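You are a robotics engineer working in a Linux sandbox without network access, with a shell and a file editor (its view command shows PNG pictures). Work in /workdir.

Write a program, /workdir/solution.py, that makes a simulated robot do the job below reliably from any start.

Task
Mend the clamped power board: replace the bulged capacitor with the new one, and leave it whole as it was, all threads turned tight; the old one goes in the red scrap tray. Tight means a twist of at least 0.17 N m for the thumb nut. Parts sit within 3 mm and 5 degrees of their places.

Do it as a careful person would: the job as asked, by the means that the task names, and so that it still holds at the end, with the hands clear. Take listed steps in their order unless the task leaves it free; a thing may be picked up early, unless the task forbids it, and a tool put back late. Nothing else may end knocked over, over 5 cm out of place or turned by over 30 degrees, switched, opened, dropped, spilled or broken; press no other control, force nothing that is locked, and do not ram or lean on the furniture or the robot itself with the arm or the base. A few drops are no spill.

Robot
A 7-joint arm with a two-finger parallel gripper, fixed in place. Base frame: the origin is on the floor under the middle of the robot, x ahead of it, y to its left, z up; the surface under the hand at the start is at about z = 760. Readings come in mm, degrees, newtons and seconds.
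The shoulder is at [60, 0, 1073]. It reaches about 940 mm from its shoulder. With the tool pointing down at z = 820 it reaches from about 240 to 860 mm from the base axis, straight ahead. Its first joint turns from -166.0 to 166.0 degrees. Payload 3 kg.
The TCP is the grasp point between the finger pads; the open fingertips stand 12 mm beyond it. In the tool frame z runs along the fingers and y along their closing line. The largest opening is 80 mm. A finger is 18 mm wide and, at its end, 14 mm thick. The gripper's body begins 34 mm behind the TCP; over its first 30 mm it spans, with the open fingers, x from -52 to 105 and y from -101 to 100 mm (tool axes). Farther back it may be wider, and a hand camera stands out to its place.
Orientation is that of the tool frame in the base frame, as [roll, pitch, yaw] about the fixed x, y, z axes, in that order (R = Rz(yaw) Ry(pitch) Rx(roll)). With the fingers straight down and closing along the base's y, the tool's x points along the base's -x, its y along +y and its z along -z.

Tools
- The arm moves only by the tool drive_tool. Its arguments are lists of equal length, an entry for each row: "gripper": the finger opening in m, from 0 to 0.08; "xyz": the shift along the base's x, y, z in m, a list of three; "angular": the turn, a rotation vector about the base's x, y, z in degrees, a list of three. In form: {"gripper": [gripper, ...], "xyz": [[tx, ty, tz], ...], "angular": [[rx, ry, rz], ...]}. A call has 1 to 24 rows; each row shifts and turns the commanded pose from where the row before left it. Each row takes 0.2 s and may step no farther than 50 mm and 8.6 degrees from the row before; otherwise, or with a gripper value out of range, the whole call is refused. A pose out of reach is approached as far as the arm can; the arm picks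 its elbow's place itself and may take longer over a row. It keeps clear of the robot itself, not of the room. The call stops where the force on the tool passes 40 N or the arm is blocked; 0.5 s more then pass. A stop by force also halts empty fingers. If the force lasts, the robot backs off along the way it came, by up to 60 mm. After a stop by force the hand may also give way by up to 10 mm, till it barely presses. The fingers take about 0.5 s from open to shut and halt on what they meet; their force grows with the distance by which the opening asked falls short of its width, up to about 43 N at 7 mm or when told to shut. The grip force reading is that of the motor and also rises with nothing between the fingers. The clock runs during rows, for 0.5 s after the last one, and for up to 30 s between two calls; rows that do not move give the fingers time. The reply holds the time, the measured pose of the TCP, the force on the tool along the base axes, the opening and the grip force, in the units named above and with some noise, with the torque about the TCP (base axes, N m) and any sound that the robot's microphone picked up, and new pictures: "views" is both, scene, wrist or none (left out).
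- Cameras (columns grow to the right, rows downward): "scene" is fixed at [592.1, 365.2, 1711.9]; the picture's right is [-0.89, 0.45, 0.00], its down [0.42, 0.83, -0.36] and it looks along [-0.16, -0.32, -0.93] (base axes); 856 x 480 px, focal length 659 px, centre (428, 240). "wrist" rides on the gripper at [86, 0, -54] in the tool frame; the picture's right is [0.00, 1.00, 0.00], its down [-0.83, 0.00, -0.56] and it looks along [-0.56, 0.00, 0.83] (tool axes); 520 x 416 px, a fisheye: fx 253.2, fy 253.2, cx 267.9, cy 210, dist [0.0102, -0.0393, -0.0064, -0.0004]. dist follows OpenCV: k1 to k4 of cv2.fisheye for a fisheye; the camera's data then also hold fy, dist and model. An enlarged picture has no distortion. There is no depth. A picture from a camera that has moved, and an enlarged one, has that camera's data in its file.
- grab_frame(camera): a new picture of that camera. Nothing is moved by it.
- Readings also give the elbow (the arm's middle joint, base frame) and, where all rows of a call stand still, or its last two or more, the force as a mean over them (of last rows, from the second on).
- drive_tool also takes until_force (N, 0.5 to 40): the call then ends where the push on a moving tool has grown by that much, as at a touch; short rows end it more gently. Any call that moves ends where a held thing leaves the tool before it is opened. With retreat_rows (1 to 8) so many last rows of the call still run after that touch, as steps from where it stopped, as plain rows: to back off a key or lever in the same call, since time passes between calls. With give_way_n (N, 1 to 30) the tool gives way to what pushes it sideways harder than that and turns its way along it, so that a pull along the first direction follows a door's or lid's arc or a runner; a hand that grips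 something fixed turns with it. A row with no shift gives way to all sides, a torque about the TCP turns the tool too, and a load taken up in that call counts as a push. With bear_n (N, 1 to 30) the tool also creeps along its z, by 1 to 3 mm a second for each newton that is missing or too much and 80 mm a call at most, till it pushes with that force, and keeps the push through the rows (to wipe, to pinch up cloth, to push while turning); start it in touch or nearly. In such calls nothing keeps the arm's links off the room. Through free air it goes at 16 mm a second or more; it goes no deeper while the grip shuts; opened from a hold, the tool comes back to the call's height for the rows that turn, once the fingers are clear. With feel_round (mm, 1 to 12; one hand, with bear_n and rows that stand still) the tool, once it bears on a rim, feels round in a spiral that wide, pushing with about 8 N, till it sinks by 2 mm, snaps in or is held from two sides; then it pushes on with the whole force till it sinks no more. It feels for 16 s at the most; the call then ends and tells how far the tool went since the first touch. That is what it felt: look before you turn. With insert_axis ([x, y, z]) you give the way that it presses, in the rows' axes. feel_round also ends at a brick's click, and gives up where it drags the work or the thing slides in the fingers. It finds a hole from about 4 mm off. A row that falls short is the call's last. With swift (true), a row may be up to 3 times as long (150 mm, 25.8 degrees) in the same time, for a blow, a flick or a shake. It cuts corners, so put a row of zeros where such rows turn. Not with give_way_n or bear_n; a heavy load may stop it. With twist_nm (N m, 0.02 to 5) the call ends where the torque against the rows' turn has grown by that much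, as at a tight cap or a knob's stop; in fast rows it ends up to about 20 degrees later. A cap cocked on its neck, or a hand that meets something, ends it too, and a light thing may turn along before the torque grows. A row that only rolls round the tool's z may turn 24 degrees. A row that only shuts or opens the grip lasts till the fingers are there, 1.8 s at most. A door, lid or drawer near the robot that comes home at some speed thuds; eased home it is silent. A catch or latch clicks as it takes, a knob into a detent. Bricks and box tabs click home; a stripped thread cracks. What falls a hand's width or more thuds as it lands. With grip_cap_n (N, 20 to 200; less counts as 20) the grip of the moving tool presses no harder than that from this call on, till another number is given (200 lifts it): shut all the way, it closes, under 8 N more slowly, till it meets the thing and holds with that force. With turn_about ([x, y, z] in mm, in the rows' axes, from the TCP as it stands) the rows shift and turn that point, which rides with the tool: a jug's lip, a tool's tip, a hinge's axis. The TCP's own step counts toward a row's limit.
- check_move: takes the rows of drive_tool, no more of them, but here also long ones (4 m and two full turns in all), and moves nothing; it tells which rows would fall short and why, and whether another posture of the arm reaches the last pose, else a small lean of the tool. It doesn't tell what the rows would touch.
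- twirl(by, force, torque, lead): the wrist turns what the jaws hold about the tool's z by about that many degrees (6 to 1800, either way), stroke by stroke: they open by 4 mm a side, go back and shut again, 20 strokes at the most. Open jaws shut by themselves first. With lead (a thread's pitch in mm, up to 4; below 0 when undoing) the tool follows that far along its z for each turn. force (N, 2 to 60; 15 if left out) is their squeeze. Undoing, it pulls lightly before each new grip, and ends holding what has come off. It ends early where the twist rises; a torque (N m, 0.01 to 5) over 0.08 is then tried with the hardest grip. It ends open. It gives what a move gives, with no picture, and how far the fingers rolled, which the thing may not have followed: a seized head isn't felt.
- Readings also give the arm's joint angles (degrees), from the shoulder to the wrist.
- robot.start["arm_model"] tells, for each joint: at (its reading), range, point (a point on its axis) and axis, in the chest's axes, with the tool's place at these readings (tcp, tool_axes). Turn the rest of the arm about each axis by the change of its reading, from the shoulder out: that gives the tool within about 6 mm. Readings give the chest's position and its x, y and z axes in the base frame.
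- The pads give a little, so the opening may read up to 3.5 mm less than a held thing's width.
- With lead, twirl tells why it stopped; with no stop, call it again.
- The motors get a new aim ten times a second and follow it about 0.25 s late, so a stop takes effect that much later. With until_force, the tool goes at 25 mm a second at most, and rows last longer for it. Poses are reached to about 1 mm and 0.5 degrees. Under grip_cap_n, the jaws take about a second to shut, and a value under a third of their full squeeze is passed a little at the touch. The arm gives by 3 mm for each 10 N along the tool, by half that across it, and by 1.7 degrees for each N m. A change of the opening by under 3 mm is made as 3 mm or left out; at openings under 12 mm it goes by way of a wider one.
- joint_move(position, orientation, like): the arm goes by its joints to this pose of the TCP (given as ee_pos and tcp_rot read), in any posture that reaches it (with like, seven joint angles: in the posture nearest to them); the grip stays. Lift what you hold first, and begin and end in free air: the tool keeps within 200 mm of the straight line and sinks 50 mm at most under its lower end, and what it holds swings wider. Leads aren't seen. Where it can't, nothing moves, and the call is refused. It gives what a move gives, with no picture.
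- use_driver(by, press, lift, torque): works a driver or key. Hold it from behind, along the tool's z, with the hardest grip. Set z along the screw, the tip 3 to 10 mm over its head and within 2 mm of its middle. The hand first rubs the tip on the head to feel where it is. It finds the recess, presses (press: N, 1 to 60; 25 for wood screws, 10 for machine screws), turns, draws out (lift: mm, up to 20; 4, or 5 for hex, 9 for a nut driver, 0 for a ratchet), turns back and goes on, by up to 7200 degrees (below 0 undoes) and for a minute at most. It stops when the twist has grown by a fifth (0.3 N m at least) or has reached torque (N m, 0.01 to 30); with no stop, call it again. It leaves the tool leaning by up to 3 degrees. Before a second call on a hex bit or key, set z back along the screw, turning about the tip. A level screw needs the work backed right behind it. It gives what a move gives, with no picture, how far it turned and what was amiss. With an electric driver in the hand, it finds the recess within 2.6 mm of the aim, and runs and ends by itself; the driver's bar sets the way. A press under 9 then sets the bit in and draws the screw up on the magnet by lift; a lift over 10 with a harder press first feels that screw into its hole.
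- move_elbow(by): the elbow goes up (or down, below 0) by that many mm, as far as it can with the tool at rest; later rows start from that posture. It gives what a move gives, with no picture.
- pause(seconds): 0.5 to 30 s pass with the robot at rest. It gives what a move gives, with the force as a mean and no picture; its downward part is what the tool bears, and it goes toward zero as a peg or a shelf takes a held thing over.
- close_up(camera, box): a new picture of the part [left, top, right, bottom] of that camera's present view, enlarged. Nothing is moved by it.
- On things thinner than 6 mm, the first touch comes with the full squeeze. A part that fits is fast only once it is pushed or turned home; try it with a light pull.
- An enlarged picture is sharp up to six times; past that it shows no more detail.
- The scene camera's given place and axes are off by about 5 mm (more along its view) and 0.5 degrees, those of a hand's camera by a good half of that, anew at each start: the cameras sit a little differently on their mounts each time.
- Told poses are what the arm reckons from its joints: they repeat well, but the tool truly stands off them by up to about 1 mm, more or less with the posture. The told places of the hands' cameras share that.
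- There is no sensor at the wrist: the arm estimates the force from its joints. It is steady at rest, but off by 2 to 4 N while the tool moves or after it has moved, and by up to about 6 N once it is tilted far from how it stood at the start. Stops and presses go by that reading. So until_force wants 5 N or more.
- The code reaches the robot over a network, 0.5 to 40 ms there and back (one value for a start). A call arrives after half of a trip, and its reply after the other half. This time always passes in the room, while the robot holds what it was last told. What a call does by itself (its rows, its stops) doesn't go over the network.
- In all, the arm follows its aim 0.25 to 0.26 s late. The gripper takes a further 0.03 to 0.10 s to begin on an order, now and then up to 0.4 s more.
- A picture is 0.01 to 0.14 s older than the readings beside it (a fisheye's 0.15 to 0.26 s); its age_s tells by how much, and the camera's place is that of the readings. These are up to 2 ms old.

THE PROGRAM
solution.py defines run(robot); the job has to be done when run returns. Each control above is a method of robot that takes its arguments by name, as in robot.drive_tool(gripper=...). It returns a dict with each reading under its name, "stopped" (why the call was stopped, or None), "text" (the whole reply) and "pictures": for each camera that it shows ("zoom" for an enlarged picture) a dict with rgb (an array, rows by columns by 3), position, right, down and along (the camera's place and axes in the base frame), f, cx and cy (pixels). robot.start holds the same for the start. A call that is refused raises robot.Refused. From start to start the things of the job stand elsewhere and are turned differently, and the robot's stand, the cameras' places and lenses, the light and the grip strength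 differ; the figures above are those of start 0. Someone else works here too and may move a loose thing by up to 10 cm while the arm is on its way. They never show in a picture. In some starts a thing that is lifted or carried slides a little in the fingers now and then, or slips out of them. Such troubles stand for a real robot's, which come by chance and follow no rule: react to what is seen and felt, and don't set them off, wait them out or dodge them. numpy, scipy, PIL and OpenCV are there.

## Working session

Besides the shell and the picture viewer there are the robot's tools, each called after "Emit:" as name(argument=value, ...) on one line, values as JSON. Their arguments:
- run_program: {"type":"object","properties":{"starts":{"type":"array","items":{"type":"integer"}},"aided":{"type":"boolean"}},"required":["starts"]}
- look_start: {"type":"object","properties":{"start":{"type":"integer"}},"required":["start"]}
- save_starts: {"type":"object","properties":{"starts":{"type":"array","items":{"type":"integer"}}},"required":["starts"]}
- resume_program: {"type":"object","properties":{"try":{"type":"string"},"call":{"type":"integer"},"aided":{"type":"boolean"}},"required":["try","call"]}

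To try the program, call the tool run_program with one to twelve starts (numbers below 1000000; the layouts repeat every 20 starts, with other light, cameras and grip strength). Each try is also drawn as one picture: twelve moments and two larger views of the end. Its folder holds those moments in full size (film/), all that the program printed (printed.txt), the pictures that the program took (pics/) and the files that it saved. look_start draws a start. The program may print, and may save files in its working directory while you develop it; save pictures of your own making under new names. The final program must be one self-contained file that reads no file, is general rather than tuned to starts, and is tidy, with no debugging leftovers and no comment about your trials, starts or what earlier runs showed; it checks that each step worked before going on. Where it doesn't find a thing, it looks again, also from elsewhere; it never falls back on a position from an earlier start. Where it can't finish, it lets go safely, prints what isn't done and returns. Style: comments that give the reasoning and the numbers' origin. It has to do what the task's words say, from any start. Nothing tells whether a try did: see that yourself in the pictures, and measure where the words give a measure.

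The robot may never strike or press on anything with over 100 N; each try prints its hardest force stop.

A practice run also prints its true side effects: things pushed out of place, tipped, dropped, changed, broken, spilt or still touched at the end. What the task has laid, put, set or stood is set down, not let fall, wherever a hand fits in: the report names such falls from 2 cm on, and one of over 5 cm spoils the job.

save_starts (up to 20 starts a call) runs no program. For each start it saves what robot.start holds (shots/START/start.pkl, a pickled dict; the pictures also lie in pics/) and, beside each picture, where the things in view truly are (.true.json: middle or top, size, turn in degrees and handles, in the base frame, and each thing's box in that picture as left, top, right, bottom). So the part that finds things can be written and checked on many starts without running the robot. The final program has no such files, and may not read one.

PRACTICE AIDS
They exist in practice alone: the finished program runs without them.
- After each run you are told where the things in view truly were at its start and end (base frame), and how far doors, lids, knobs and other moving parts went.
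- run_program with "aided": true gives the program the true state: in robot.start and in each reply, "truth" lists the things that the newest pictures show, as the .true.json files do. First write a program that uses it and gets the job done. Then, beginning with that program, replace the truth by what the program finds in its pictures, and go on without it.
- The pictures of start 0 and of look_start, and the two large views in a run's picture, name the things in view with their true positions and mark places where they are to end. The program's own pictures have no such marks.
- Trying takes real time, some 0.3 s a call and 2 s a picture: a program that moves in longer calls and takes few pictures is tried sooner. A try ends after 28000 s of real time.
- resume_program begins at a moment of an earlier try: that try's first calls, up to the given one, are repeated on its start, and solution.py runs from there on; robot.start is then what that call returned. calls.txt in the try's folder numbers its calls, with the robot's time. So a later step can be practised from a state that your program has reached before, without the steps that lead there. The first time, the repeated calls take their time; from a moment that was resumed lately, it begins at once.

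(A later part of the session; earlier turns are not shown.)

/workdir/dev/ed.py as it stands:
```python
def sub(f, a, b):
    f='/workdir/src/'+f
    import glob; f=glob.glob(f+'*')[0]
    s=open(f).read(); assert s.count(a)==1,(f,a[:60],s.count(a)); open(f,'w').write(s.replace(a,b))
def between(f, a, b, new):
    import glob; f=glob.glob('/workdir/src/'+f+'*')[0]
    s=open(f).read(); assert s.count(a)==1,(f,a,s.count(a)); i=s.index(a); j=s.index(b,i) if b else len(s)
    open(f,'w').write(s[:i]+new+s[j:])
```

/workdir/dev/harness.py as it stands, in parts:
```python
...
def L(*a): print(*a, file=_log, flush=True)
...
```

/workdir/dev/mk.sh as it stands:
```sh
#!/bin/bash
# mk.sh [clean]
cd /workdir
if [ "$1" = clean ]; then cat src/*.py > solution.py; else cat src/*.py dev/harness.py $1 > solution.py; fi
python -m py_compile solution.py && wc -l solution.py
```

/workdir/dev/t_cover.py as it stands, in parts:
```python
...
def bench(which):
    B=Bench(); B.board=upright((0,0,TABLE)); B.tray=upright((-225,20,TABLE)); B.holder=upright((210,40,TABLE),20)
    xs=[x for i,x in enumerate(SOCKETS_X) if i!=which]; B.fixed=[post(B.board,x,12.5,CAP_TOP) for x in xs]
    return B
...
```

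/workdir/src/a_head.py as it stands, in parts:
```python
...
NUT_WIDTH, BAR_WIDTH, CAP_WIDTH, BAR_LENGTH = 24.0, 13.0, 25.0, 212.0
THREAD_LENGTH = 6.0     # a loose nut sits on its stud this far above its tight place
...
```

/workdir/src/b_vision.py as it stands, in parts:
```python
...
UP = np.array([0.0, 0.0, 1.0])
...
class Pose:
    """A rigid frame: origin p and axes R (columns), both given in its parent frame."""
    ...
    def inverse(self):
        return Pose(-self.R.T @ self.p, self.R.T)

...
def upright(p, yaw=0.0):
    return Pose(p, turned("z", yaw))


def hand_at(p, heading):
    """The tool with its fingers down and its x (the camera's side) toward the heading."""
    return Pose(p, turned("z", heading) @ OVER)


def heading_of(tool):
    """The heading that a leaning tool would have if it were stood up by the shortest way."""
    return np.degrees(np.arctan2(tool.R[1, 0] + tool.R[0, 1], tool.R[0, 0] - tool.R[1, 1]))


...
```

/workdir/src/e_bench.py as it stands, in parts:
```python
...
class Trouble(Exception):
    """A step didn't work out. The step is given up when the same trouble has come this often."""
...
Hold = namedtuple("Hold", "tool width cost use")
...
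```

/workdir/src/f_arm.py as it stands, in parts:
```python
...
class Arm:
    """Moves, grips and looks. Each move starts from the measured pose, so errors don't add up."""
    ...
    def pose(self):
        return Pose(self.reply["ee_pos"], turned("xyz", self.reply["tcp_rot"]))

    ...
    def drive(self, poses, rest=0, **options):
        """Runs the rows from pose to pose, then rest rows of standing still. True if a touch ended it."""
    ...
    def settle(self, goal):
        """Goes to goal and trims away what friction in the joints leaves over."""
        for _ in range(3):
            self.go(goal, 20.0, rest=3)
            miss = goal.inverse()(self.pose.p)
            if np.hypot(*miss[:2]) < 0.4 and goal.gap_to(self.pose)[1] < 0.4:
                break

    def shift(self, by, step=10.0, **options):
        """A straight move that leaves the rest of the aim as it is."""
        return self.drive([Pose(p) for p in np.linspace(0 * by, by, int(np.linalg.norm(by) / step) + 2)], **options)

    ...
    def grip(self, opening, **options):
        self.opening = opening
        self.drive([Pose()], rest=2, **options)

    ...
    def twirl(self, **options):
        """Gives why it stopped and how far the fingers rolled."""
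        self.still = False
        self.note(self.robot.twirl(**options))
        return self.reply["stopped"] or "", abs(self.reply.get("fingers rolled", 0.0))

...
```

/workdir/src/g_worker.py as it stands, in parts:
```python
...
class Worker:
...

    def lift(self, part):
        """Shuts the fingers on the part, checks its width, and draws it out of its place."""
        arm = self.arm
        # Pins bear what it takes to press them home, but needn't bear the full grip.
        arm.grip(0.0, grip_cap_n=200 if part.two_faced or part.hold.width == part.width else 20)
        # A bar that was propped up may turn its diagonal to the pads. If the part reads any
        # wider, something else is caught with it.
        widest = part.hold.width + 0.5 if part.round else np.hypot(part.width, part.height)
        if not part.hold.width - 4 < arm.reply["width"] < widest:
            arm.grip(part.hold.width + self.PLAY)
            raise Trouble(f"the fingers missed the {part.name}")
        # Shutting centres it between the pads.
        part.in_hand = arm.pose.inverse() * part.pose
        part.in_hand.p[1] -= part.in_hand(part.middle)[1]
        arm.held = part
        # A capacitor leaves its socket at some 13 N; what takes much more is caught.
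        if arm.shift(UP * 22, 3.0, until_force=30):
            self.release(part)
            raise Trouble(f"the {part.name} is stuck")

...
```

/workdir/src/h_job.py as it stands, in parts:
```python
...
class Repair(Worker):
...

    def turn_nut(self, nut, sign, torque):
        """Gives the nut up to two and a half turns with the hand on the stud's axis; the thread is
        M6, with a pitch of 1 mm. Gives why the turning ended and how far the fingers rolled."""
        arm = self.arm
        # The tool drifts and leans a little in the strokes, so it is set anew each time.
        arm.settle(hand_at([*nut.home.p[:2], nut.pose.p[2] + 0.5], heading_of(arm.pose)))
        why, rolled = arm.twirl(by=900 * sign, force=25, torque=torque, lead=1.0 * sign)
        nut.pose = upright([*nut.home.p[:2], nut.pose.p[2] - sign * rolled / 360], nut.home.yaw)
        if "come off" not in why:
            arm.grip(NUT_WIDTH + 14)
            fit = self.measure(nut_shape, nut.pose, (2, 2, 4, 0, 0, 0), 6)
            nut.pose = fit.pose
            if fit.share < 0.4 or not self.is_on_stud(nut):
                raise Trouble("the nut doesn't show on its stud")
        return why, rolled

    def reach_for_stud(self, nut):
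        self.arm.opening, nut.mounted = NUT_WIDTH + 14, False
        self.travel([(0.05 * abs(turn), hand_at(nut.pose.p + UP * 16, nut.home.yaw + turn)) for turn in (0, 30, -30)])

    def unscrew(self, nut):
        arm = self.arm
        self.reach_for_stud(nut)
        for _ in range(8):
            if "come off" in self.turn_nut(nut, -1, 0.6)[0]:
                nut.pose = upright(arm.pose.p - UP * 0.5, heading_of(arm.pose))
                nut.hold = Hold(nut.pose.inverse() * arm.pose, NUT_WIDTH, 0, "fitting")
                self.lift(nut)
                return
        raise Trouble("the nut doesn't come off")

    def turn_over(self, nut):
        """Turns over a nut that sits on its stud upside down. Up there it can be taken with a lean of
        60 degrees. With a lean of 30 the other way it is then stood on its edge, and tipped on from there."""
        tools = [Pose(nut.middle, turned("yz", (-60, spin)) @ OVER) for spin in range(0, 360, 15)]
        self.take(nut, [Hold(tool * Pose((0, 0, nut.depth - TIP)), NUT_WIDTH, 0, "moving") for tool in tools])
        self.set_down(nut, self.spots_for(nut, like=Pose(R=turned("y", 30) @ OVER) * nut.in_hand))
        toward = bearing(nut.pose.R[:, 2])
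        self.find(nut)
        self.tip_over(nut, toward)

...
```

Emit:
resume_program(try="065_start3005", call=89, aided=true)

```text
start 3005: the program ran to its end; ended at 514 s after 1 calls; force stops 0; side effects: none; picture: runs/069_start3005/film.png
truly, at the start (base frame, mm): hold-down bar middle [481.0, 240.0, 830.0], turned -45.0 degrees; new capacitor middle [631.0, 102.0, 785.0], turned -50.0 degrees; thumb nut middle [414.0, 307.0, 841.0], turned -45.0 degrees; thumb nut middle [547.0, 174.0, 841.0], turned -45.0 degrees; bulged capacitor middle [481.0, 240.0, 806.0], turned -45.0 degrees; scrap top [336.0, 414.0, 764.0], turned -45.0 degrees; red scrap tray middle [336.0, 414.0, 775.0], turned -45.0 degrees; small drawer marked SALVAGE middle [502.0, 576.0, 967.0], slid to 0.0 (shut 0.0, open 110.0); small drawer marked FEET middle [581.0, 496.0, 967.0], slid to 0.0 (shut 0.0, open 110.0); small parts cabinet middle [576.0, 491.0, 884.0], turned 135.0 degrees
truly, at the end (base frame, mm): hold-down bar middle [481.0, 240.0, 830.0], turned -45.0 degrees; new capacitor middle [631.0, 102.0, 785.0], turned -50.0 degrees; thumb nut middle [414.0, 307.0, 841.0], turned -45.0 degrees; thumb nut middle [547.0, 174.0, 847.0], turned -23.0 degrees; bulged capacitor middle [481.0, 240.0, 806.0], turned -45.0 degrees; scrap top [336.0, 414.0, 764.0], turned -45.0 degrees; capacitor holder middle [631.0, 102.0, 768.0], turned -50.0 degrees; small parts cabinet middle [576.0, 491.0, 884.0], turned 135.0 degrees; red scrap tray middle [336.0, 414.0, 775.0], turned -45.0 degrees; small drawer marked FEET middle [581.0, 496.0, 967.0], slid to 0.0 (shut 0.0, open 110.0); small drawer marked SALVAGE middle [502.0, 576.0, 967.0], slid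 to 0.0 (shut 0.0, open 110.0)
truly, parts that move: small drawer marked SALVAGE slides from 0 (shut) to 110 (open) mm: 0 at the start, 0 to 0 on the way, 0 at the end; small drawer marked FEET slides from 0 (shut) to 110 (open) mm: 0 at the start, 0 to 0 on the way, 0 at the end
time: 514.1
ee_pos: [547.4, 173.7, 862.3]
tcp_rot: [-180.0, 0.4, 62.3]
wrist_force: [0.4, 0.5, -0.1]
mean force: [0.39, 0.67, -0.11]
torque: [0.1, -0.06, 0.04]
width: 37.0
gripper_force: 0.1
joint angles: [-29.6, 23.0, 47.4, 132.5, -30.1, 35.7, -201.6]
elbow: [241.9, -33.0, 1342.0]
chest position: [0.2, 0.1, 1073.0]
chest axes: [[1.0, 0.0, 0.0], [0.0, 1.0, 0.0], [0.0, 0.0, 1.0]]
fingers rolled: -720.0
strokes: 5
[('thumb nut', [414.0, 307.0, 841.0], 0), ('thumb nut', [547.0, 174.0, 847.0], 0)]
```

```bash
cd /workdir; cp dev/sol_065.py solution.py
```

```text
(no output)
```

```bash
cd /workdir; python - <<'EOF'
exec(open('dev/ed.py').read())
between('h_', "    def unscrew(self, nut):", "    def turn_over(self, nut):", '''    def unscrew(self, nut):
        arm = self.arm
        self.reach_for_stud(nut)
        for _ in range(8):
            if "come off" in self.turn_nut(nut, -1, 0.6)[0]:
                break
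            if nut.pose.p[2] > nut.home.p[2] + THREAD_LENGTH - 0.4:
                # The strokes may not feel that it is off. At the thread's end a light pull tells.
                self.centre_on(nut)
                break
        else:
            raise Trouble("the nut doesn't come off")
        nut.pose = upright(arm.pose.p - UP * 0.5, heading_of(arm.pose))
        nut.hold = Hold(nut.pose.inverse() * arm.pose, NUT_WIDTH, 0, "fitting")
        self.lift(nut, pull=15.0)

''')
sub('h_', '''    def turn_nut(self, nut, sign, torque):
        """Gives the nut up to two and a half turns with the hand on the stud's axis; the thread is
        M6, with a pitch of 1 mm. Gives why the turning ended and how far the fingers rolled."""
        arm = self.arm
        # The tool drifts and leans a little in the strokes, so it is set anew each time.
        arm.settle(hand_at([*nut.home.p[:2], nut.pose.p[2] + 0.5], heading_of(arm.pose)))
''', '''    def centre_on(self, nut):
        """Sets the hand on the stud's axis, with the fingertips just clear of the bar."""
        self.arm.settle(hand_at([*nut.home.p[:2], nut.pose.p[2] + 0.5], heading_of(self.arm.pose)))

    def turn_nut(self, nut, sign, torque):
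        """Gives the nut up to two and a half turns; the thread is M6, with a pitch of 1 mm.
        Gives why the turning ended and how far the fingers rolled."""
        arm = self.arm
        # The tool drifts and leans a little in the strokes, so it is set anew each time.
        self.centre_on(nut)
''')
sub('g_', '''    def lift(self, part):
        """Shuts the fingers on the part, checks its width, and draws it out of its place."""
''', '''    def lift(self, part, pull=30.0):
        """Shuts the fingers on the part, checks its width, and draws it out of its place.
        A capacitor leaves its socket at some 13 N; what takes more than pull is caught."""
''')
sub('g_', '''        # A capacitor leaves its socket at some 13 N; what takes much more is caught.
        if arm.shift(UP * 22, 3.0, until_force=30):''', '''        if arm.shift(UP * 22, 3.0, until_force=pull):''')
EOF
cat > dev/x_miss.py <<'EOF'

# ---- practice only: hides that a nut has come off; for the second nut also claims it is at the thread's end too early
_tw0 = Arm.twirl; _ms = dict(n=0)
def _tw(s, **k):
    why, rolled = _tw0(s, **k)
    if 'come off' in why:
        L('INJECT miss'); s.opening = 0.0; s.drive([Pose(), Pose((0, 0, -4))], rest=1); s.grip(37.0)
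        return '', rolled
    return why, rolled
Arm.twirl = _tw
_tn0 = Repair.turn_nut
def _tn(s, nut, sign, torque):
    r = _tn0(s, nut, sign, torque)
    if sign < 0 and nut is s.bench.nuts[1] and 4 < nut.pose.p[2] - nut.home.p[2] < 5.6 and not _ms['n']:
        _ms['n'] = 1; L('INJECT early'); nut.pose = Pose([*nut.pose.p[:2], nut.home.p[2] + 5.7], nut.pose.R)
    return r
Repair.turn_nut = _tn
EOF
dev/mk.sh dev/x_miss.py
```

```text
1890 solution.py
```

Emit:
run_program(starts=[2025,2030], aided=true)

```text
start 2025: the program ran to its end; ended at 1431 s after 500 calls; force stops 0; side effects: none; picture: runs/070_start2025/film.png
truly, at the start (base frame, mm): hold-down bar middle [481.0, 240.0, 830.0], turned -45.0 degrees; new capacitor middle [631.0, 102.0, 785.0], turned -50.0 degrees; thumb nut middle [414.0, 307.0, 841.0], turned -45.0 degrees; thumb nut middle [547.0, 174.0, 841.0], turned -45.0 degrees; bulged capacitor middle [481.0, 240.0, 806.0], turned -45.0 degrees; scrap top [336.0, 414.0, 764.0], turned -45.0 degrees; red scrap tray middle [336.0, 414.0, 775.0], turned -45.0 degrees; small parts cabinet middle [576.0, 491.0, 884.0], turned 135.0 degrees
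truly, at the end (base frame, mm): hold-down bar middle [481.0, 241.0, 830.0], turned -45.0 degrees; new capacitor middle [481.0, 240.0, 806.0], turned -45.0 degrees; thumb nut middle [414.0, 307.0, 841.0], turned -61.0 degrees; thumb nut middle [547.0, 174.0, 841.0], turned -99.0 degrees; bulged capacitor middle [317.0, 391.0, 776.0], turned -45.0 degrees; scrap top [336.0, 414.0, 764.0], turned -45.0 degrees; red scrap tray middle [336.0, 414.0, 775.0], turned -45.0 degrees; small parts cabinet middle [576.0, 491.0, 884.0], turned 135.0 degrees
Trying again: the thumb nut is stuck.
Trying again: the thumb nut is stuck.
The board is mended.

start 2030: the program ran to its end; ended at 1253 s after 479 calls; force stops 0; side effects: none; picture: runs/070_start2030/film.png
truly, at the start (base frame, mm): hold-down bar middle [552.0, 240.0, 830.0], turned -45.0 degrees; new capacitor middle [773.0, 139.0, 785.0], turned -37.0 degrees; thumb nut middle [485.0, 307.0, 841.0], turned -45.0 degrees; thumb nut middle [618.0, 174.0, 841.0], turned -45.0 degrees; bulged capacitor middle [552.0, 240.0, 806.0], turned -45.0 degrees; scrap top [407.0, 414.0, 764.0], turned -45.0 degrees
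truly, at the end (base frame, mm): hold-down bar middle [552.0, 240.0, 830.0], turned -45.0 degrees; new capacitor middle [552.0, 240.0, 806.0], turned -45.0 degrees; thumb nut middle [485.0, 307.0, 841.0], turned 123.0 degrees; thumb nut middle [618.0, 174.0, 841.0], turned -143.0 degrees; bulged capacitor middle [392.0, 397.0, 776.0], turned -45.0 degrees; scrap top [407.0, 414.0, 764.0], turned -45.0 degrees; red scrap tray middle [407.0, 414.0, 775.0], turned -45.0 degrees; small parts cabinet middle [647.0, 491.0, 884.0], turned 135.0 degrees; small drawer marked RESISTORS middle [731.0, 417.0, 967.0], slid to 0.0 (shut 0.0, open 110.0)
truly, parts that move: small drawer marked RESISTORS slides from 0 (shut) to 110 (open) mm: 0 at the start, 0 to 0 on the way, 0 at the end
Trying again: the thumb nut is stuck.
The board is mended.
```

```bash
cd /workdir; for r in runs/070_*; do echo $r; grep -n "INJECT\|TROUBLE\|unscrew<" $r/log.txt | grep -v "settle\|steady\|close_up\|travel\|grip<turn" | sed 's/q7 \[.*\] E/E/' | cut -c1-210; done
```

```text
runs/070_start2025
64:61 t124 twirl<_tw<turn_nut<_tn<unscrew<take_off (95.1 0.4 91.1|90.8 r0.4 p-0.4) F [0.4, 0.9, 0.9] w 36.4 0.0 E-73 g259 {'fingers rolled': -900.0} 
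70:65 t199 twirl<_tw<turn_nut<_tn<unscrew<take_off (95.0 0.5 94.3|91.2 r0.2 p-0.5) F [-0.3, 1.2, -0.1] w 36.4 0.0 E-78 g260 {'fingers rolled': -900.0} 
78:71 t235 twirl<_tw<turn_nut<_tn<unscrew<take_off (94.7 1.1 100.8|110.8 r-0.3 p-0.3) F [-0.3, -1.2, 1.7] w 23.2 21.8 E-91 g260 {'fingers rolled': -380.0} it has come off its thread and is still held
80:INJECT miss
81:72 t236 _tw<turn_nut<_tn<unscrew<take_off (94.9 0.9 95.9|110.8 r-0.3 p-0.2) F [1.0, -1.0, -0.8] w 23.0 45.9 q7 -202.2 E-91 g259  
83:73 t237 grip<_tw<turn_nut<_tn<unscrew<take_off (94.9 0.9 97.0|110.8 r-0.3 p-0.2) F [-0.3, -0.4, 1.4] w 37.0 0.1 q7 -202.3 E-91 g259  
88:77 t241 grip<lift<unscrew<take_off (95.3 0.5 94.4|110.8 r-0.2 p-0.3) F [2.6, -1.4, 1.9] w 23.0 46.7 q7 -202.0 E-92 g260  
90:78 t243 shift<lift<unscrew<take_off (93.3 -0.5 116.5|110.8 r-0.2 p-0.2) F [1.1, 0.5, -0.7] w 23.0 47.1 q7 -201.6 E-101 g266  
121:105 t346 twirl<_tw<turn_nut<_tn<unscrew<take_off (-93.1 0.6 91.3|90.4 r-0.6 p0.2) F [1.5, 0.8, 0.4] w 36.4 0.1 E-68 g253 {'fingers rolled': -900.0} 
127:109 t422 twirl<_tw<turn_nut<_tn<unscrew<take_off (-92.7 0.8 93.7|90.5 r-0.2 p0.0) F [0.6, -0.2, 0.9] w 36.4 0.0 E-79 g253 {'fingers rolled': -900.0} 
132:INJECT early
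136:115 t429 grip<lift<unscrew<take_off (-93.0 -0.5 94.6|90.5 r-0.2 p0.0) F [2.6, -1.8, 1.1] w 23.0 47.1 q7 -162.1 E-78 g254  
137:116 t430 shift<lift<unscrew<take_off (-93.0 -0.5 94.6|90.5 r-0.3 p0.0) F [4.7, -1.2, 1.0] w 23.0 47.2 q7 -162.0 E-78 g254  stopped in row 3: the force on the tool changed by as much as was asked; the comman
138:117 t431 grip<release<lift<unscrew<take_off (-93.0 -0.4 94.6|90.5 r-0.2 p0.0) F [0.4, -0.1, 0.8] w 26.9 0.0 q7 -162.1 E-78 g254  
139:118 t432 grip<release<lift<unscrew<take_off (-93.0 -0.4 94.6|90.5 r-0.2 p0.0) F [0.6, 0.0, 1.0] w 32.8 0.2 q7 -162.1 E-78 g254  
140:119 t434 shift<release<lift<unscrew<take_off (-94.1 -0.6 124.4|90.5 r-0.2 p0.0) F [1.2, 0.4, -0.4] w 32.8 0.0 q7 -168.2 E-62 g264  
141:!!! TROUBLE the thumb nut is stuck
152:130 t471 twirl<_tw<turn_nut<_tn<unscrew<take_off (-92.4 0.4 100.1|139.9 r-0.1 p0.1) F [0.7, 0.6, 0.6] w 21.8 22.5 E-113 g251 {'fingers rolled': -380.0} it has come off its thread and is still held
154:INJECT miss
155:131 t472 _tw<turn_nut<_tn<unscrew<take_off (-92.3 0.5 96.5|139.9 r-0.1 p0.1) F [1.5, 1.3, 0.0] w 21.6 45.6 q7 -203.2 E-119 g249  
157:132 t473 grip<_tw<turn_nut<_tn<unscrew<take_off (-92.5 0.4 96.0|139.9 r-0.1 p0.1) F [0.8, 1.0, 0.4] w 37.5 0.0 q7 -203.1 E-119 g249  
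165:138 t479 grip<lift<unscrew<take_off (-93.7 1.4 94.8|139.8 r0.2 p-0.3) F [4.9, 1.3, 0.1] w 21.6 47.2 q7 -201.1 E-132 g247  
166:139 t480 shift<lift<unscrew<take_off (-93.7 1.0 95.2|139.8 r0.2 p-0.3) F [2.0, 0.3, 0.1] w 21.6 46.6 q7 -201.0 E-134 g247  stopped in row 3: the force on the tool changed by as much as was asked; the comman
168:140 t481 grip<release<lift<unscrew<take_off (-93.7 0.0 95.3|139.8 r0.3 p-0.3) F [0.8, -0.8, -0.1] w 27.4 0.1 q7 -201.0 E-133 g247  
169:141 t482 grip<release<lift<unscrew<take_off (-93.7 0.0 95.3|139.8 r0.3 p-0.3) F [0.9, -0.8, -0.1] w 32.5 0.1 q7 -201.0 E-133 g247  
170:142 t483 shift<release<lift<unscrew<take_off (-94.1 -0.3 124.4|139.8 r0.2 p-0.2) F [1.2, -0.1, -0.7] w 32.5 0.1 q7 -199.6 E-158 g255  
171:!!! TROUBLE the thumb nut is stuck
183:154 t510 twirl<_tw<turn_nut<_tn<unscrew<take_off (-94.5 2.1 101.1|139.8 r0.1 p-0.1) F [0.5, 0.5, -1.3] w 22.7 22.2 E-107 g250 {'fingers rolled': -260.0} it has come off its thread and is still held
185:INJECT miss
186:155 t511 _tw<turn_nut<_tn<unscrew<take_off (-94.6 2.1 98.1|139.8 r0.1 p-0.1) F [0.9, 0.8, -1.0] w 22.4 45.5 q7 -204.5 E-113 g249  
188:156 t512 grip<_tw<turn_nut<_tn<unscrew<take_off (-94.4 1.9 97.5|139.8 r0.1 p-0.1) F [1.2, 1.6, -1.0] w 37.5 0.0 q7 -204.4 E-113 g249  
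194:160 t515 grip<lift<unscrew<take_off (-93.4 1.1 95.2|139.8 r0.0 p-0.1) F [4.4, 1.2, -0.6] w 22.4 47.5 q7 -203.0 E-119 g249  
196:161 t518 shift<lift<unscrew<take_off (-93.7 -0.1 116.5|139.8 r0.1 p-0.1) F [2.6, -0.6, -0.3] w 22.4 47.1 q7 -199.3 E-153 g252  
runs/070_start2030
63:60 t121 twirl<_tw<turn_nut<_tn<unscrew<take_off (94.0 -0.8 90.4|90.2 r0.9 p0.1) F [1.5, -2.3, 1.2] w 37.3 0.1 E-92 g258 {'fingers rolled': -900.0} 
71:66 t198 twirl<_tw<turn_nut<_tn<unscrew<take_off (94.0 -1.1 93.8|90.4 r0.3 p-0.4) F [1.5, -1.6, 0.0] w 36.3 0.0 E-99 g261 {'fingers rolled': -900.0} 
77:70 t231 twirl<_tw<turn_nut<_tn<unscrew<take_off (93.9 -1.9 100.2|110.3 r-0.4 p-0.4) F [2.1, -2.3, -1.4] w 23.4 23.5 E-108 g263 {'fingers rolled': -380.0} it has come off its thread and is still held
79:INJECT miss
80:71 t232 _tw<turn_nut<_tn<unscrew<take_off (94.1 -1.8 96.8|110.3 r-0.3 p-0.4) F [1.2, -0.7, 1.1] w 23.1 40.3 q7 -202.7 E-108 g262  
82:72 t233 grip<_tw<turn_nut<_tn<unscrew<take_off (94.1 -1.8 96.8|110.3 r-0.3 p-0.4) F [1.2, -0.7, 1.2] w 37.0 0.0 q7 -202.7 E-108 g262  
88:76 t236 grip<lift<unscrew<take_off (93.7 0.0 94.2|110.3 r0.1 p-0.1) F [-0.1, 0.5, 1.6] w 23.1 41.2 q7 -202.7 E-109 g259  
89:77 t238 shift<lift<unscrew<take_off (93.9 0.1 117.1|110.4 r0.1 p-0.1) F [-0.4, -0.3, -0.8] w 23.1 41.2 q7 -204.2 E-106 g264  
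120:103 t341 twirl<_tw<turn_nut<_tn<unscrew<take_off (-94.1 -0.7 89.5|90.3 r-0.4 p-0.2) F [-0.5, -1.4, -1.8] w 37.3 0.2 E-86 g256 {'fingers rolled': -900.0} 
128:109 t418 twirl<_tw<turn_nut<_tn<unscrew<take_off (-94.2 -1.2 94.0|90.4 r-0.0 p-0.7) F [1.8, -0.7, 0.0] w 37.3 0.0 E-94 g258 {'fingers rolled': -900.0} 
133:INJECT early
136:114 t423 grip<lift<unscrew<take_off (-94.0 0.1 93.9|90.4 r-0.1 p-0.0) F [3.3, -2.1, 0.0] w 23.1 40.8 q7 -165.2 E-95 g255  
137:115 t424 shift<lift<unscrew<take_off (-94.0 0.1 93.9|90.4 r-0.1 p-0.0) F [2.6, -1.6, -0.5] w 23.1 40.5 q7 -165.1 E-95 g255  stopped in row 3: the force on the tool changed by as much as was asked; the comma
138:116 t425 grip<release<lift<unscrew<take_off (-94.0 0.1 93.9|90.4 r-0.1 p-0.0) F [2.2, -1.8, -1.2] w 27.1 0.0 q7 -165.2 E-95 g255  
139:117 t426 grip<release<lift<unscrew<take_off (-94.0 0.1 93.9|90.4 r-0.1 p-0.0) F [2.1, -1.7, -1.2] w 33.0 0.0 q7 -165.2 E-95 g255  
140:118 t428 shift<release<lift<unscrew<take_off (-94.4 0.2 124.2|90.3 r-0.1 p-0.0) F [-0.2, -1.1, -0.3] w 33.0 0.0 q7 -168.5 E-88 g264  
141:!!! TROUBLE the thumb nut is stuck
154:131 t466 twirl<_tw<turn_nut<_tn<unscrew<take_off (-94.4 -1.2 99.1|129.8 r-0.0 p0.1) F [0.4, -0.1, 0.3] w 21.8 22.6 E-99 g257 {'fingers rolled': -370.0} it has come off its thread and is still held
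156:INJECT miss
157:132 t467 _tw<turn_nut<_tn<unscrew<take_off (-94.2 -1.4 95.9|129.7 r-0.0 p0.1) F [0.9, 0.2, 2.2] w 21.8 39.9 q7 -203.6 E-100 g256  
159:133 t468 grip<_tw<turn_nut<_tn<unscrew<take_off (-94.2 -1.4 95.9|129.7 r-0.0 p0.1) F [0.9, 0.2, 2.3] w 36.6 0.1 q7 -203.6 E-100 g256  
167:139 t474 grip<lift<unscrew<take_off (-94.6 -0.3 95.0|129.8 r0.1 p-0.2) F [0.7, 0.4, 0.9] w 21.8 41.1 q7 -203.6 E-101 g255  
168:140 t476 shift<lift<unscrew<take_off (-94.0 -0.2 116.6|129.7 r0.1 p-0.2) F [-1.3, 0.7, -1.0] w 21.8 41.0 q7 -201.4 E-120 g260  
```

```bash
cd /workdir; dev/mk.sh clean; cp solution.py dev/sol_071.py; awk 'length > 120' solution.py
```

```text
1761 solution.py
```

Emit:
run_program(starts=[3010,3011,3012,3013,3014,3015,3016,3017,3018,3019])

```text
start 3010: the program ran to its end; ended at 1228 s after 449 calls; force stops 0; side effects: none; picture: runs/071_start3010/film.png
truly, at the start (base frame, mm): hold-down bar middle [552.0, 240.0, 830.0], turned -45.0 degrees; new capacitor middle [773.0, 139.0, 785.0], turned -37.0 degrees; thumb nut middle [485.0, 307.0, 841.0], turned -45.0 degrees; thumb nut middle [618.0, 174.0, 841.0], turned -45.0 degrees; bulged capacitor middle [552.0, 240.0, 806.0], turned -45.0 degrees; scrap top [407.0, 414.0, 764.0], turned -45.0 degrees; red scrap tray middle [407.0, 414.0, 775.0], turned -45.0 degrees; small drawer marked RESISTORS middle [731.0, 417.0, 967.0], slid to 0.0 (shut 0.0, open 110.0); small drawer marked FEET middle [652.0, 496.0, 967.0], slid to 0.0 (shut 0.0, open 110.0); small parts cabinet middle [647.0, 491.0, 884.0], turned 135.0 degrees; small drawer marked SALVAGE middle [573.0, 576.0, 967.0], slid to 0.0 (shut 0.0, open 110.0); capacitor holder middle [773.0, 139.0, 768.0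], turned -37.0 degrees
truly, at the end (base frame, mm): hold-down bar middle [551.0, 241.0, 830.0], turned -45.0 degrees; new capacitor middle [552.0, 240.0, 806.0], turned -45.0 degrees; thumb nut middle [485.0, 307.0, 841.0], turned 116.0 degrees; thumb nut middle [618.0, 174.0, 841.0], turned -146.0 degrees; bulged capacitor middle [393.0, 400.0, 776.0], turned -46.0 degrees; scrap top [407.0, 414.0, 764.0], turned -45.0 degrees; red scrap tray middle [407.0, 414.0, 775.0], turned -45.0 degrees; small drawer marked SALVAGE middle [573.0, 576.0, 967.0], slid to 0.0 (shut 0.0, open 110.0); small drawer marked FEET middle [652.0, 496.0, 967.0], slid to 0.0 (shut 0.0, open 110.0); small parts cabinet middle [647.0, 491.0, 884.0], turned 135.0 degrees; small drawer marked RESISTORS middle [731.0, 417.0, 967.0], slid to 0.0 (shut 0.0, open 110.0)
truly, parts that move: small drawer marked RESISTORS slides from 0 (shut) to 110 (open) mm: 0 at the start, 0 to 0 on the way, 0 at the end; small drawer marked FEET slides from 0 (shut) to 110 (open) mm: 0 at the start, 0 to 0 on the way, 0 at the end; small drawer marked SALVAGE slides from 0 (shut) to 110 (open) mm: 0 at the start, 0 to 0 on the way, 0 at the end
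The board is mended.

start 3011: the program ran to its end; ended at 1318 s after 468 calls; force stops 0; side effects: none; picture: runs/071_start3011/film.png
truly, at the start (base frame, mm): hold-down bar middle [410.0, -220.0, 830.0], turned -90.0 degrees; new capacitor middle [369.0, -445.0, 785.0], turned -67.0 degrees; thumb nut middle [410.0, -126.0, 841.0], turned -90.0 degrees; thumb nut middle [410.0, -314.0, 841.0], turned -90.0 degrees; bulged capacitor middle [410.0, -220.0, 806.0], turned -90.0 degrees; scrap top [430.0, 5.0, 764.0], turned -90.0 degrees; capacitor holder middle [369.0, -445.0, 768.0], turned -67.0 degrees
truly, at the end (base frame, mm): hold-down bar middle [410.0, -220.0, 830.0], turned -90.0 degrees; new capacitor middle [410.0, -220.0, 806.0], turned -90.0 degrees; thumb nut middle [410.0, -126.0, 841.0], turned -151.0 degrees; thumb nut middle [410.0, -314.0, 841.0], turned -60.0 degrees; bulged capacitor middle [407.0, 6.0, 776.0], turned -91.0 degrees; scrap top [430.0, 5.0, 764.0], turned -90.0 degrees; red scrap tray middle [430.0, 5.0, 775.0], turned -90.0 degrees; small parts cabinet middle [655.0, -110.0, 884.0], turned 90.0 degrees
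Trying again: the bar slipped out of the fingers.
Trying again: the bar slipped out of the fingers.
The board is mended.

start 3012: the program ran to its end; ended at 1221 s after 442 calls; force stops 0; side effects: none; picture: runs/071_start3012/film.png
truly, at the start (base frame, mm): hold-down bar middle [481.0, 240.0, 830.0], turned -45.0 degrees; new capacitor middle [686.0, 154.0, 785.0], turned -43.0 degrees; thumb nut middle [414.0, 307.0, 841.0], turned -45.0 degrees; thumb nut middle [547.0, 174.0, 841.0], turned -45.0 degrees; bulged capacitor middle [481.0, 240.0, 806.0], turned -45.0 degrees; scrap top [336.0, 414.0, 764.0], turned -45.0 degrees; small drawer marked RESISTORS middle [661.0, 417.0, 967.0], slid to 0.0 (shut 0.0, open 110.0); capacitor holder middle [686.0, 154.0, 768.0], turned -43.0 degrees; small drawer marked FEET middle [581.0, 497.0, 967.0], slid to 0.0 (shut 0.0, open 110.0); red scrap tray middle [336.0, 414.0, 775.0], turned -45.0 degrees
truly, at the end (base frame, mm): hold-down bar middle [481.0, 240.0, 830.0], turned -45.0 degrees; new capacitor middle [481.0, 241.0, 806.0], turned -45.0 degrees; thumb nut middle [414.0, 307.0, 841.0], turned 46.0 degrees; thumb nut middle [547.0, 174.0, 841.0], turned -85.0 degrees; bulged capacitor middle [316.0, 393.0, 776.0], turned -45.0 degrees; scrap top [336.0, 414.0, 764.0], turned -45.0 degrees; red scrap tray middle [336.0, 414.0, 775.0], turned -45.0 degrees; small drawer marked FEET middle [581.0, 497.0, 967.0], slid to 0.0 (shut 0.0, open 110.0); small parts cabinet middle [576.0, 491.0, 884.0], turned 135.0 degrees; small drawer marked RESISTORS middle [661.0, 417.0, 967.0], slid to 0.0 (shut 0.0, open 110.0)
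truly, parts that move: small drawer marked RESISTORS slides from 0 (shut) to 110 (open) mm: 0 at the start, 0 to 0 on the way, 0 at the end; small drawer marked FEET slides from 0 (shut) to 110 (open) mm: 0 at the start, 0 to 0 on the way, 0 at the end
The board is mended.

start 3013: the program ran to its end; ended at 1214 s after 429 calls; force stops 0; side effects: none; picture: runs/071_start3013/film.png
truly, at the start (base frame, mm): hold-down bar middle [516.0, 64.0, 830.0], turned -45.0 degrees; new capacitor middle [716.0, -56.0, 785.0], turned -66.0 degrees; thumb nut middle [450.0, 130.0, 841.0], turned -45.0 degrees; thumb nut middle [583.0, -3.0, 841.0], turned -45.0 degrees; bulged capacitor middle [516.0, 64.0, 806.0], turned -45.0 degrees; scrap top [371.0, 237.0, 764.0], turned -45.0 degrees; red scrap tray middle [371.0, 237.0, 775.0], turned -45.0 degrees; small parts cabinet middle [612.0, 315.0, 884.0], turned 135.0 degrees; capacitor holder middle [716.0, -56.0, 768.0], turned -66.0 degrees
truly, at the end (base frame, mm): hold-down bar middle [516.0, 64.0, 830.0], turned -45.0 degrees; new capacitor middle [516.0, 64.0, 806.0], turned -45.0 degrees; thumb nut middle [450.0, 130.0, 841.0], turned -70.0 degrees; thumb nut middle [583.0, -3.0, 841.0], turned 140.0 degrees; bulged capacitor middle [357.0, 221.0, 776.0], turned -45.0 degrees; scrap top [371.0, 237.0, 764.0], turned -45.0 degrees; red scrap tray middle [371.0, 237.0, 775.0], turned -45.0 degrees; small parts cabinet middle [612.0, 315.0, 884.0], turned 135.0 degrees
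The board is mended.

start 3014: the program ran to its end; ended at 1200 s after 428 calls; force stops 0; side effects: none; picture: runs/071_start3014/film.png
truly, at the start (base frame, mm): hold-down bar middle [410.0, -170.0, 830.0], turned -90.0 degrees; new capacitor middle [432.0, -356.0, 785.0], turned -103.0 degrees; thumb nut middle [410.0, -76.0, 841.0], turned -90.0 degrees; thumb nut middle [410.0, -264.0, 841.0], turned -90.0 degrees; bulged capacitor middle [410.0, -170.0, 806.0], turned -90.0 degrees; scrap top [430.0, 55.0, 764.0], turned -90.0 degrees; capacitor holder middle [432.0, -356.0, 768.0], turned -103.0 degrees
truly, at the end (base frame, mm): hold-down bar middle [410.0, -170.0, 830.0], turned -90.0 degrees; new capacitor middle [410.0, -170.0, 806.0], turned -90.0 degrees; thumb nut middle [410.0, -76.0, 841.0], turned 71.0 degrees; thumb nut middle [410.0, -264.0, 841.0], turned -23.0 degrees; bulged capacitor middle [409.0, 56.0, 776.0], turned -90.0 degrees; scrap top [430.0, 55.0, 764.0], turned -90.0 degrees; red scrap tray middle [430.0, 55.0, 775.0], turned -90.0 degrees; small parts cabinet middle [655.0, -60.0, 884.0], turned 90.0 degrees; small drawer marked RESISTORS middle [662.0, -172.0, 967.0], slid to 0.0 (shut 0.0, open 110.0)
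truly, parts that move: small drawer marked RESISTORS slides from 0 (shut) to 110 (open) mm: 0 at the start, 0 to 0 on the way, 0 at the end
The board is mended.

start 3015: the program ran to its end; ended at 1247 s after 444 calls; force stops 0; side effects: none; picture: runs/071_start3015/film.png
truly, at the start (base frame, mm): hold-down bar middle [552.0, 240.0, 830.0], turned -45.0 degrees; new capacitor middle [767.0, 145.0, 785.0], turned -32.0 degrees; thumb nut middle [485.0, 307.0, 841.0], turned -45.0 degrees; thumb nut middle [618.0, 174.0, 841.0], turned -45.0 degrees; bulged capacitor middle [552.0, 240.0, 806.0], turned -45.0 degrees; scrap top [407.0, 414.0, 764.0], turned -45.0 degrees; red scrap tray middle [407.0, 414.0, 775.0], turned -45.0 degrees; small parts cabinet middle [647.0, 491.0, 884.0], turned 135.0 degrees
truly, at the end (base frame, mm): hold-down bar middle [552.0, 240.0, 830.0], turned -45.0 degrees; new capacitor middle [552.0, 241.0, 806.0], turned -45.0 degrees; thumb nut middle [485.0, 307.0, 841.0], turned 70.0 degrees; thumb nut middle [618.0, 174.0, 841.0], turned 177.0 degrees; bulged capacitor middle [387.0, 394.0, 776.0], turned -45.0 degrees; scrap top [407.0, 414.0, 764.0], turned -45.0 degrees; red scrap tray middle [407.0, 414.0, 775.0], turned -45.0 degrees; small parts cabinet middle [647.0, 491.0, 884.0], turned 135.0 degrees
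Trying again: the thumb nut slipped out of the fingers.
The board is mended.

start 3016: the program ran to its end; ended at 1227 s after 429 calls; force stops 0; side effects: none; picture: runs/071_start3016/film.png
truly, at the start (base frame, mm): hold-down bar middle [622.0, 170.0, 830.0], turned -45.0 degrees; new capacitor middle [857.0, 50.0, 785.0], turned -38.0 degrees; thumb nut middle [556.0, 236.0, 841.0], turned -45.0 degrees; thumb nut middle [689.0, 103.0, 841.0], turned -45.0 degrees; bulged capacitor middle [622.0, 170.0, 806.0], turned -45.0 degrees; scrap top [477.0, 343.0, 764.0], turned -45.0 degrees
truly, at the end (base frame, mm): hold-down bar middle [623.0, 170.0, 830.0], turned -45.0 degrees; new capacitor middle [622.0, 170.0, 806.0], turned -45.0 degrees; thumb nut middle [556.0, 236.0, 841.0], turned 111.0 degrees; thumb nut middle [689.0, 103.0, 841.0], turned -58.0 degrees; bulged capacitor middle [462.0, 330.0, 776.0], turned -45.0 degrees; scrap top [477.0, 343.0, 764.0], turned -45.0 degrees; red scrap tray middle [477.0, 343.0, 775.0], turned -45.0 degrees; small drawer marked SALVAGE middle [644.0, 505.0, 967.0], slid to 0.0 (shut 0.0, open 110.0); small drawer marked FEET middle [723.0, 426.0, 967.0], slid to 0.0 (shut 0.0, open 110.0); small parts cabinet middle [718.0, 421.0, 884.0], turned 135.0 degrees
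truly, parts that move: small drawer marked FEET slides from 0 (shut) to 110 (open) mm: 0 at the start, 0 to 0 on the way, 0 at the end; small drawer marked SALVAGE slides from 0 (shut) to 110 (open) mm: 0 at the start, 0 to 0 on the way, 0 at the end
The board is mended.

start 3017: the program ran to its end; ended at 1280 s after 462 calls; force stops 0; side effects: none; picture: runs/071_start3017/film.png
truly, at the start (base frame, mm): hold-down bar middle [220.0, 560.0, 830.0], turned 0.0 degrees; new capacitor middle [414.0, 483.0, 785.0], turned 5.0 degrees; thumb nut middle [126.0, 560.0, 841.0], turned 0.0 degrees; thumb nut middle [314.0, 560.0, 841.0], turned 0.0 degrees; bulged capacitor middle [220.0, 560.0, 806.0], turned 0.0 degrees; scrap top [-5.0, 580.0, 764.0], turned 0.0 degrees; capacitor holder middle [414.0, 483.0, 768.0], turned 5.0 degrees
truly, at the end (base frame, mm): hold-down bar middle [220.0, 560.0, 830.0], turned 0.0 degrees; new capacitor middle [220.0, 560.0, 806.0], turned 0.0 degrees; thumb nut middle [126.0, 560.0, 841.0], turned 160.0 degrees; thumb nut middle [314.0, 560.0, 841.0], turned -43.0 degrees; bulged capacitor middle [-2.0, 561.0, 776.0], turned 0.0 degrees; scrap top [-5.0, 580.0, 764.0], turned 0.0 degrees; red scrap tray middle [-5.0, 580.0, 775.0], turned 0.0 degrees; small parts cabinet middle [110.0, 805.0, 884.0], turned 180.0 degrees
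Trying again: the thumb nut isn't where it was a moment ago.
The board is mended.

start 3018: the program ran to its end; ended at 1245 s after 447 calls; force stops 0; side effects: none; picture: runs/071_start3018/film.png
truly, at the start (base frame, mm): hold-down bar middle [410.0, 240.0, 830.0], turned -45.0 degrees; new capacitor middle [485.0, 66.0, 785.0], turned -59.0 degrees; thumb nut middle [344.0, 307.0, 841.0], turned -45.0 degrees; thumb nut middle [477.0, 174.0, 841.0], turned -45.0 degrees; bulged capacitor middle [410.0, 240.0, 806.0], turned -45.0 degrees; scrap top [265.0, 414.0, 764.0], turned -45.0 degrees; capacitor holder middle [485.0, 66.0, 768.0], turned -59.0 degrees
truly, at the end (base frame, mm): hold-down bar middle [411.0, 240.0, 830.0], turned -45.0 degrees; new capacitor middle [410.0, 240.0, 806.0], turned -45.0 degrees; thumb nut middle [344.0, 307.0, 841.0], turned 114.0 degrees; thumb nut middle [477.0, 174.0, 841.0], turned -84.0 degrees; bulged capacitor middle [252.0, 397.0, 776.0], turned -45.0 degrees; scrap top [265.0, 414.0, 764.0], turned -45.0 degrees; red scrap tray middle [265.0, 414.0, 775.0], turned -45.0 degrees; small parts cabinet middle [506.0, 491.0, 884.0], turned 135.0 degrees
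Trying again: the bar isn't where it was a moment ago.
The board is mended.

start 3019: the program ran to its end; ended at 1204 s after 425 calls; force stops 0; side effects: none; picture: runs/071_start3019/film.png
truly, at the start (base frame, mm): hold-down bar middle [460.0, -270.0, 830.0], turned -90.0 degrees; new capacitor middle [496.0, -473.0, 785.0], turned -91.0 degrees; thumb nut middle [460.0, -176.0, 841.0], turned -90.0 degrees; thumb nut middle [460.0, -364.0, 841.0], turned -90.0 degrees; bulged capacitor middle [460.0, -270.0, 806.0], turned -90.0 degrees; scrap top [480.0, -45.0, 764.0], turned -90.0 degrees; small drawer marked FEET middle [712.0, -160.0, 967.0], slid to 0.0 (shut 0.0, open 110.0); red scrap tray middle [480.0, -45.0, 775.0], turned -90.0 degrees; small drawer marked RESISTORS middle [712.0, -272.0, 967.0], slid to 0.0 (shut 0.0, open 110.0); small parts cabinet middle [705.0, -160.0, 884.0], turned 90.0 degrees
truly, at the end (base frame, mm): hold-down bar middle [460.0, -270.0, 830.0], turned -90.0 degrees; new capacitor middle [460.0, -270.0, 806.0], turned -90.0 degrees; thumb nut middle [460.0, -176.0, 841.0], turned -155.0 degrees; thumb nut middle [460.0, -364.0, 841.0], turned -65.0 degrees; bulged capacitor middle [459.0, -47.0, 776.0], turned -90.0 degrees; scrap top [480.0, -45.0, 764.0], turned -90.0 degrees; red scrap tray middle [480.0, -45.0, 775.0], turned -90.0 degrees; small drawer marked FEET middle [712.0, -160.0, 967.0], slid to 0.0 (shut 0.0, open 110.0); small parts cabinet middle [705.0, -160.0, 884.0], turned 90.0 degrees; small drawer marked RESISTORS middle [712.0, -272.0, 967.0], slid to 0.0 (shut 0.0, open 110.0)
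truly, parts that move: small drawer marked FEET slides from 0 (shut) to 110 (open) mm: 0 at the start, 0 to 0 on the way, 0 at the end; small drawer marked RESISTORS slides from 0 (shut) to 110 (open) mm: 0 at the start, 0 to 0 on the way, 0 at the end
The board is mended.
```

```bash
cd /workdir; for s in 3013 3019; do grep twirl runs/071_start$s/calls.txt | tr '\n' ';'; echo; done; cat > solution.py <<'EOF'
import numpy as np
def run(robot):
    def nut():
        t = robot.close_up(camera='wrist', box=[150, 100, 400, 350]).get('truth', [])
        p = np.array(robot.start['ee_pos'])
        t = [x for x in t if 'nut' in x['name']]
        return min(t, key=lambda x: np.linalg.norm(np.array(x['centre']) - p))['yaw']
    print('start', robot.start['stopped'], robot.start.get('fingers rolled'), 'nut yaw', nut())
    for sign, tq in ((1, 0.17), (1, 0.20), (-1, 0.12), (-1, 0.17), (-1, 0.20), (-1, 0.24), (-1, 0.28), (-1, 0.35)):
        r = robot.twirl(by=40 * sign, force=25, torque=tq, lead=1.0 * sign)
        print(sign, tq, 'rolled', r.get('fingers rolled'), r['stopped'], 'nut yaw', nut())
EOF
```

```text
61 124.7 s twirl;67 203.2 s twirl;71 235.6 s twirl;98 340.0 s twirl;102 414.1 s twirl;106 460.4 s twirl;329 825.8 s twirl;333 887.7 s twirl;337 932.9 s twirl;341 946.5 s twirl;393 1067.7 s twirl;399 1134.9 s twirl;405 1177.5 s twirl;411 1194.2 s twirl;
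59 120.7 s twirl;63 195.7 s twirl;69 244.2 s twirl;96 346.2 s twirl;100 419.7 s twirl;106 467.9 s twirl;330 831.9 s twirl;335 895.2 s twirl;339 941.3 s twirl;343 954.8 s twirl;394 1069.3 s twirl;398 1131.7 s twirl;403 1171.5 s twirl;407 1184.7 s twirl;
```

Emit:
resume_program(try="071_start3013", call=412, aided=true)

```text
start 3013: the program ran to its end; ended at 1279 s after 17 calls; force stops 0; side effects: none; picture: runs/072_start3013/film.png
truly, at the start (base frame, mm): hold-down bar middle [516.0, 64.0, 830.0], turned -45.0 degrees; new capacitor middle [716.0, -56.0, 785.0], turned -66.0 degrees; thumb nut middle [450.0, 130.0, 841.0], turned -45.0 degrees; thumb nut middle [583.0, -3.0, 841.0], turned -45.0 degrees; bulged capacitor middle [516.0, 64.0, 806.0], turned -45.0 degrees; scrap top [371.0, 237.0, 764.0], turned -45.0 degrees; red scrap tray middle [371.0, 237.0, 775.0], turned -45.0 degrees; small parts cabinet middle [612.0, 315.0, 884.0], turned 135.0 degrees; capacitor holder middle [716.0, -56.0, 768.0], turned -66.0 degrees
truly, at the end (base frame, mm): hold-down bar middle [516.0, 64.0, 830.0], turned -45.0 degrees; new capacitor middle [516.0, 64.0, 806.0], turned -45.0 degrees; thumb nut middle [450.0, 130.0, 841.0], turned -23.0 degrees; thumb nut middle [583.0, -3.0, 841.0], turned 140.0 degrees; bulged capacitor middle [357.0, 221.0, 776.0], turned -45.0 degrees; scrap top [371.0, 237.0, 764.0], turned -45.0 degrees; red scrap tray middle [371.0, 237.0, 775.0], turned -45.0 degrees; small parts cabinet middle [612.0, 315.0, 884.0], turned 135.0 degrees; capacitor holder middle [716.0, -56.0, 768.0], turned -66.0 degrees
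start None None nut yaw -70.0
1 0.17 rolled 1.0 the twist at the wrist rose to the torque asked for nut yaw -71.0
1 0.2 rolled 0.0 the twist at the wrist rose to the torque asked for nut yaw -71.0
-1 0.12 rolled 0.0 the twist at the wrist rose to the torque asked for nut yaw -70.0
-1 0.17 rolled -1.0 the twist at the wrist rose to the torque asked for nut yaw -69.0
-1 0.2 rolled -1.0 the twist at the wrist rose to the torque asked for nut yaw -68.0
-1 0.24 rolled -2.0 the twist at the wrist rose to the torque asked for nut yaw -67.0
-1 0.28 rolled -1.0 the twist at the wrist rose to the torque asked for nut yaw -62.0
-1 0.35 rolled -40.0 None nut yaw -23.0
```

Emit:
resume_program(try="071_start3019", call=344, aided=true)

```text
start 3019: the program ran to its end; ended at 1036 s after 17 calls; force stops 0; side effects: none; picture: runs/073_start3019/film.png
truly, at the start (base frame, mm): hold-down bar middle [460.0, -270.0, 830.0], turned -90.0 degrees; new capacitor middle [496.0, -473.0, 785.0], turned -91.0 degrees; thumb nut middle [460.0, -176.0, 841.0], turned -90.0 degrees; thumb nut middle [460.0, -364.0, 841.0], turned -90.0 degrees; bulged capacitor middle [460.0, -270.0, 806.0], turned -90.0 degrees; scrap top [480.0, -45.0, 764.0], turned -90.0 degrees; small drawer marked FEET middle [712.0, -160.0, 967.0], slid to 0.0 (shut 0.0, open 110.0); red scrap tray middle [480.0, -45.0, 775.0], turned -90.0 degrees; small drawer marked RESISTORS middle [712.0, -272.0, 967.0], slid to 0.0 (shut 0.0, open 110.0); small parts cabinet middle [705.0, -160.0, 884.0], turned 90.0 degrees
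truly, at the end (base frame, mm): hold-down bar middle [460.0, -270.0, 830.0], turned -90.0 degrees; new capacitor middle [460.0, -270.0, 806.0], turned -90.0 degrees; thumb nut middle [365.0, -130.0, 767.0], turned -135.0 degrees; thumb nut middle [460.0, -364.0, 842.0], turned 59.0 degrees; bulged capacitor middle [459.0, -47.0, 776.0], turned -90.0 degrees; scrap top [480.0, -45.0, 764.0], turned -90.0 degrees; capacitor holder middle [494.0, -473.0, 768.0], turned -91.0 degrees; small drawer marked RESISTORS middle [712.0, -272.0, 967.0], slid to 0.0 (shut 0.0, open 110.0); small parts cabinet middle [705.0, -160.0, 884.0], turned 90.0 degrees; red scrap tray middle [480.0, -45.0, 775.0], turned -90.0 degrees; small drawer marked FEET middle [712.0, -160.0, 967.0], slid to 0.0 (shut 0.0, open 110.0)
truly, parts that move: small drawer marked FEET slides from 0 (shut) to 110 (open) mm: 0 at the start, 0 to 0 on the way, 0 at the end; small drawer marked RESISTORS slides from 0 (shut) to 110 (open) mm: 0 at the start, 0 to 0 on the way, 0 at the end
start None None nut yaw -65.0
1 0.17 rolled 0.0 the twist at the wrist rose to the torque asked for nut yaw -65.0
1 0.2 rolled 1.0 the twist at the wrist rose to the torque asked for nut yaw -67.0
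-1 0.12 rolled 0.0 the twist at the wrist rose to the torque asked for nut yaw -65.0
-1 0.17 rolled 0.0 the twist at the wrist rose to the torque asked for nut yaw -64.0
-1 0.2 rolled -1.0 the twist at the wrist rose to the torque asked for nut yaw -62.0
-1 0.24 rolled -40.0 None nut yaw -21.0
-1 0.28 rolled -40.0 None nut yaw 19.0
-1 0.35 rolled -40.0 None nut yaw 59.0
```

```bash
cd /workdir; cp solution.py dev/t_tight.py; cp dev/sol_071.py solution.py
```

```text
(no output)
```

```bash
cd /workdir; cmp solution.py dev/sol_071.py && cat src/*.py | cmp - solution.py && echo same
```

```text
same
```

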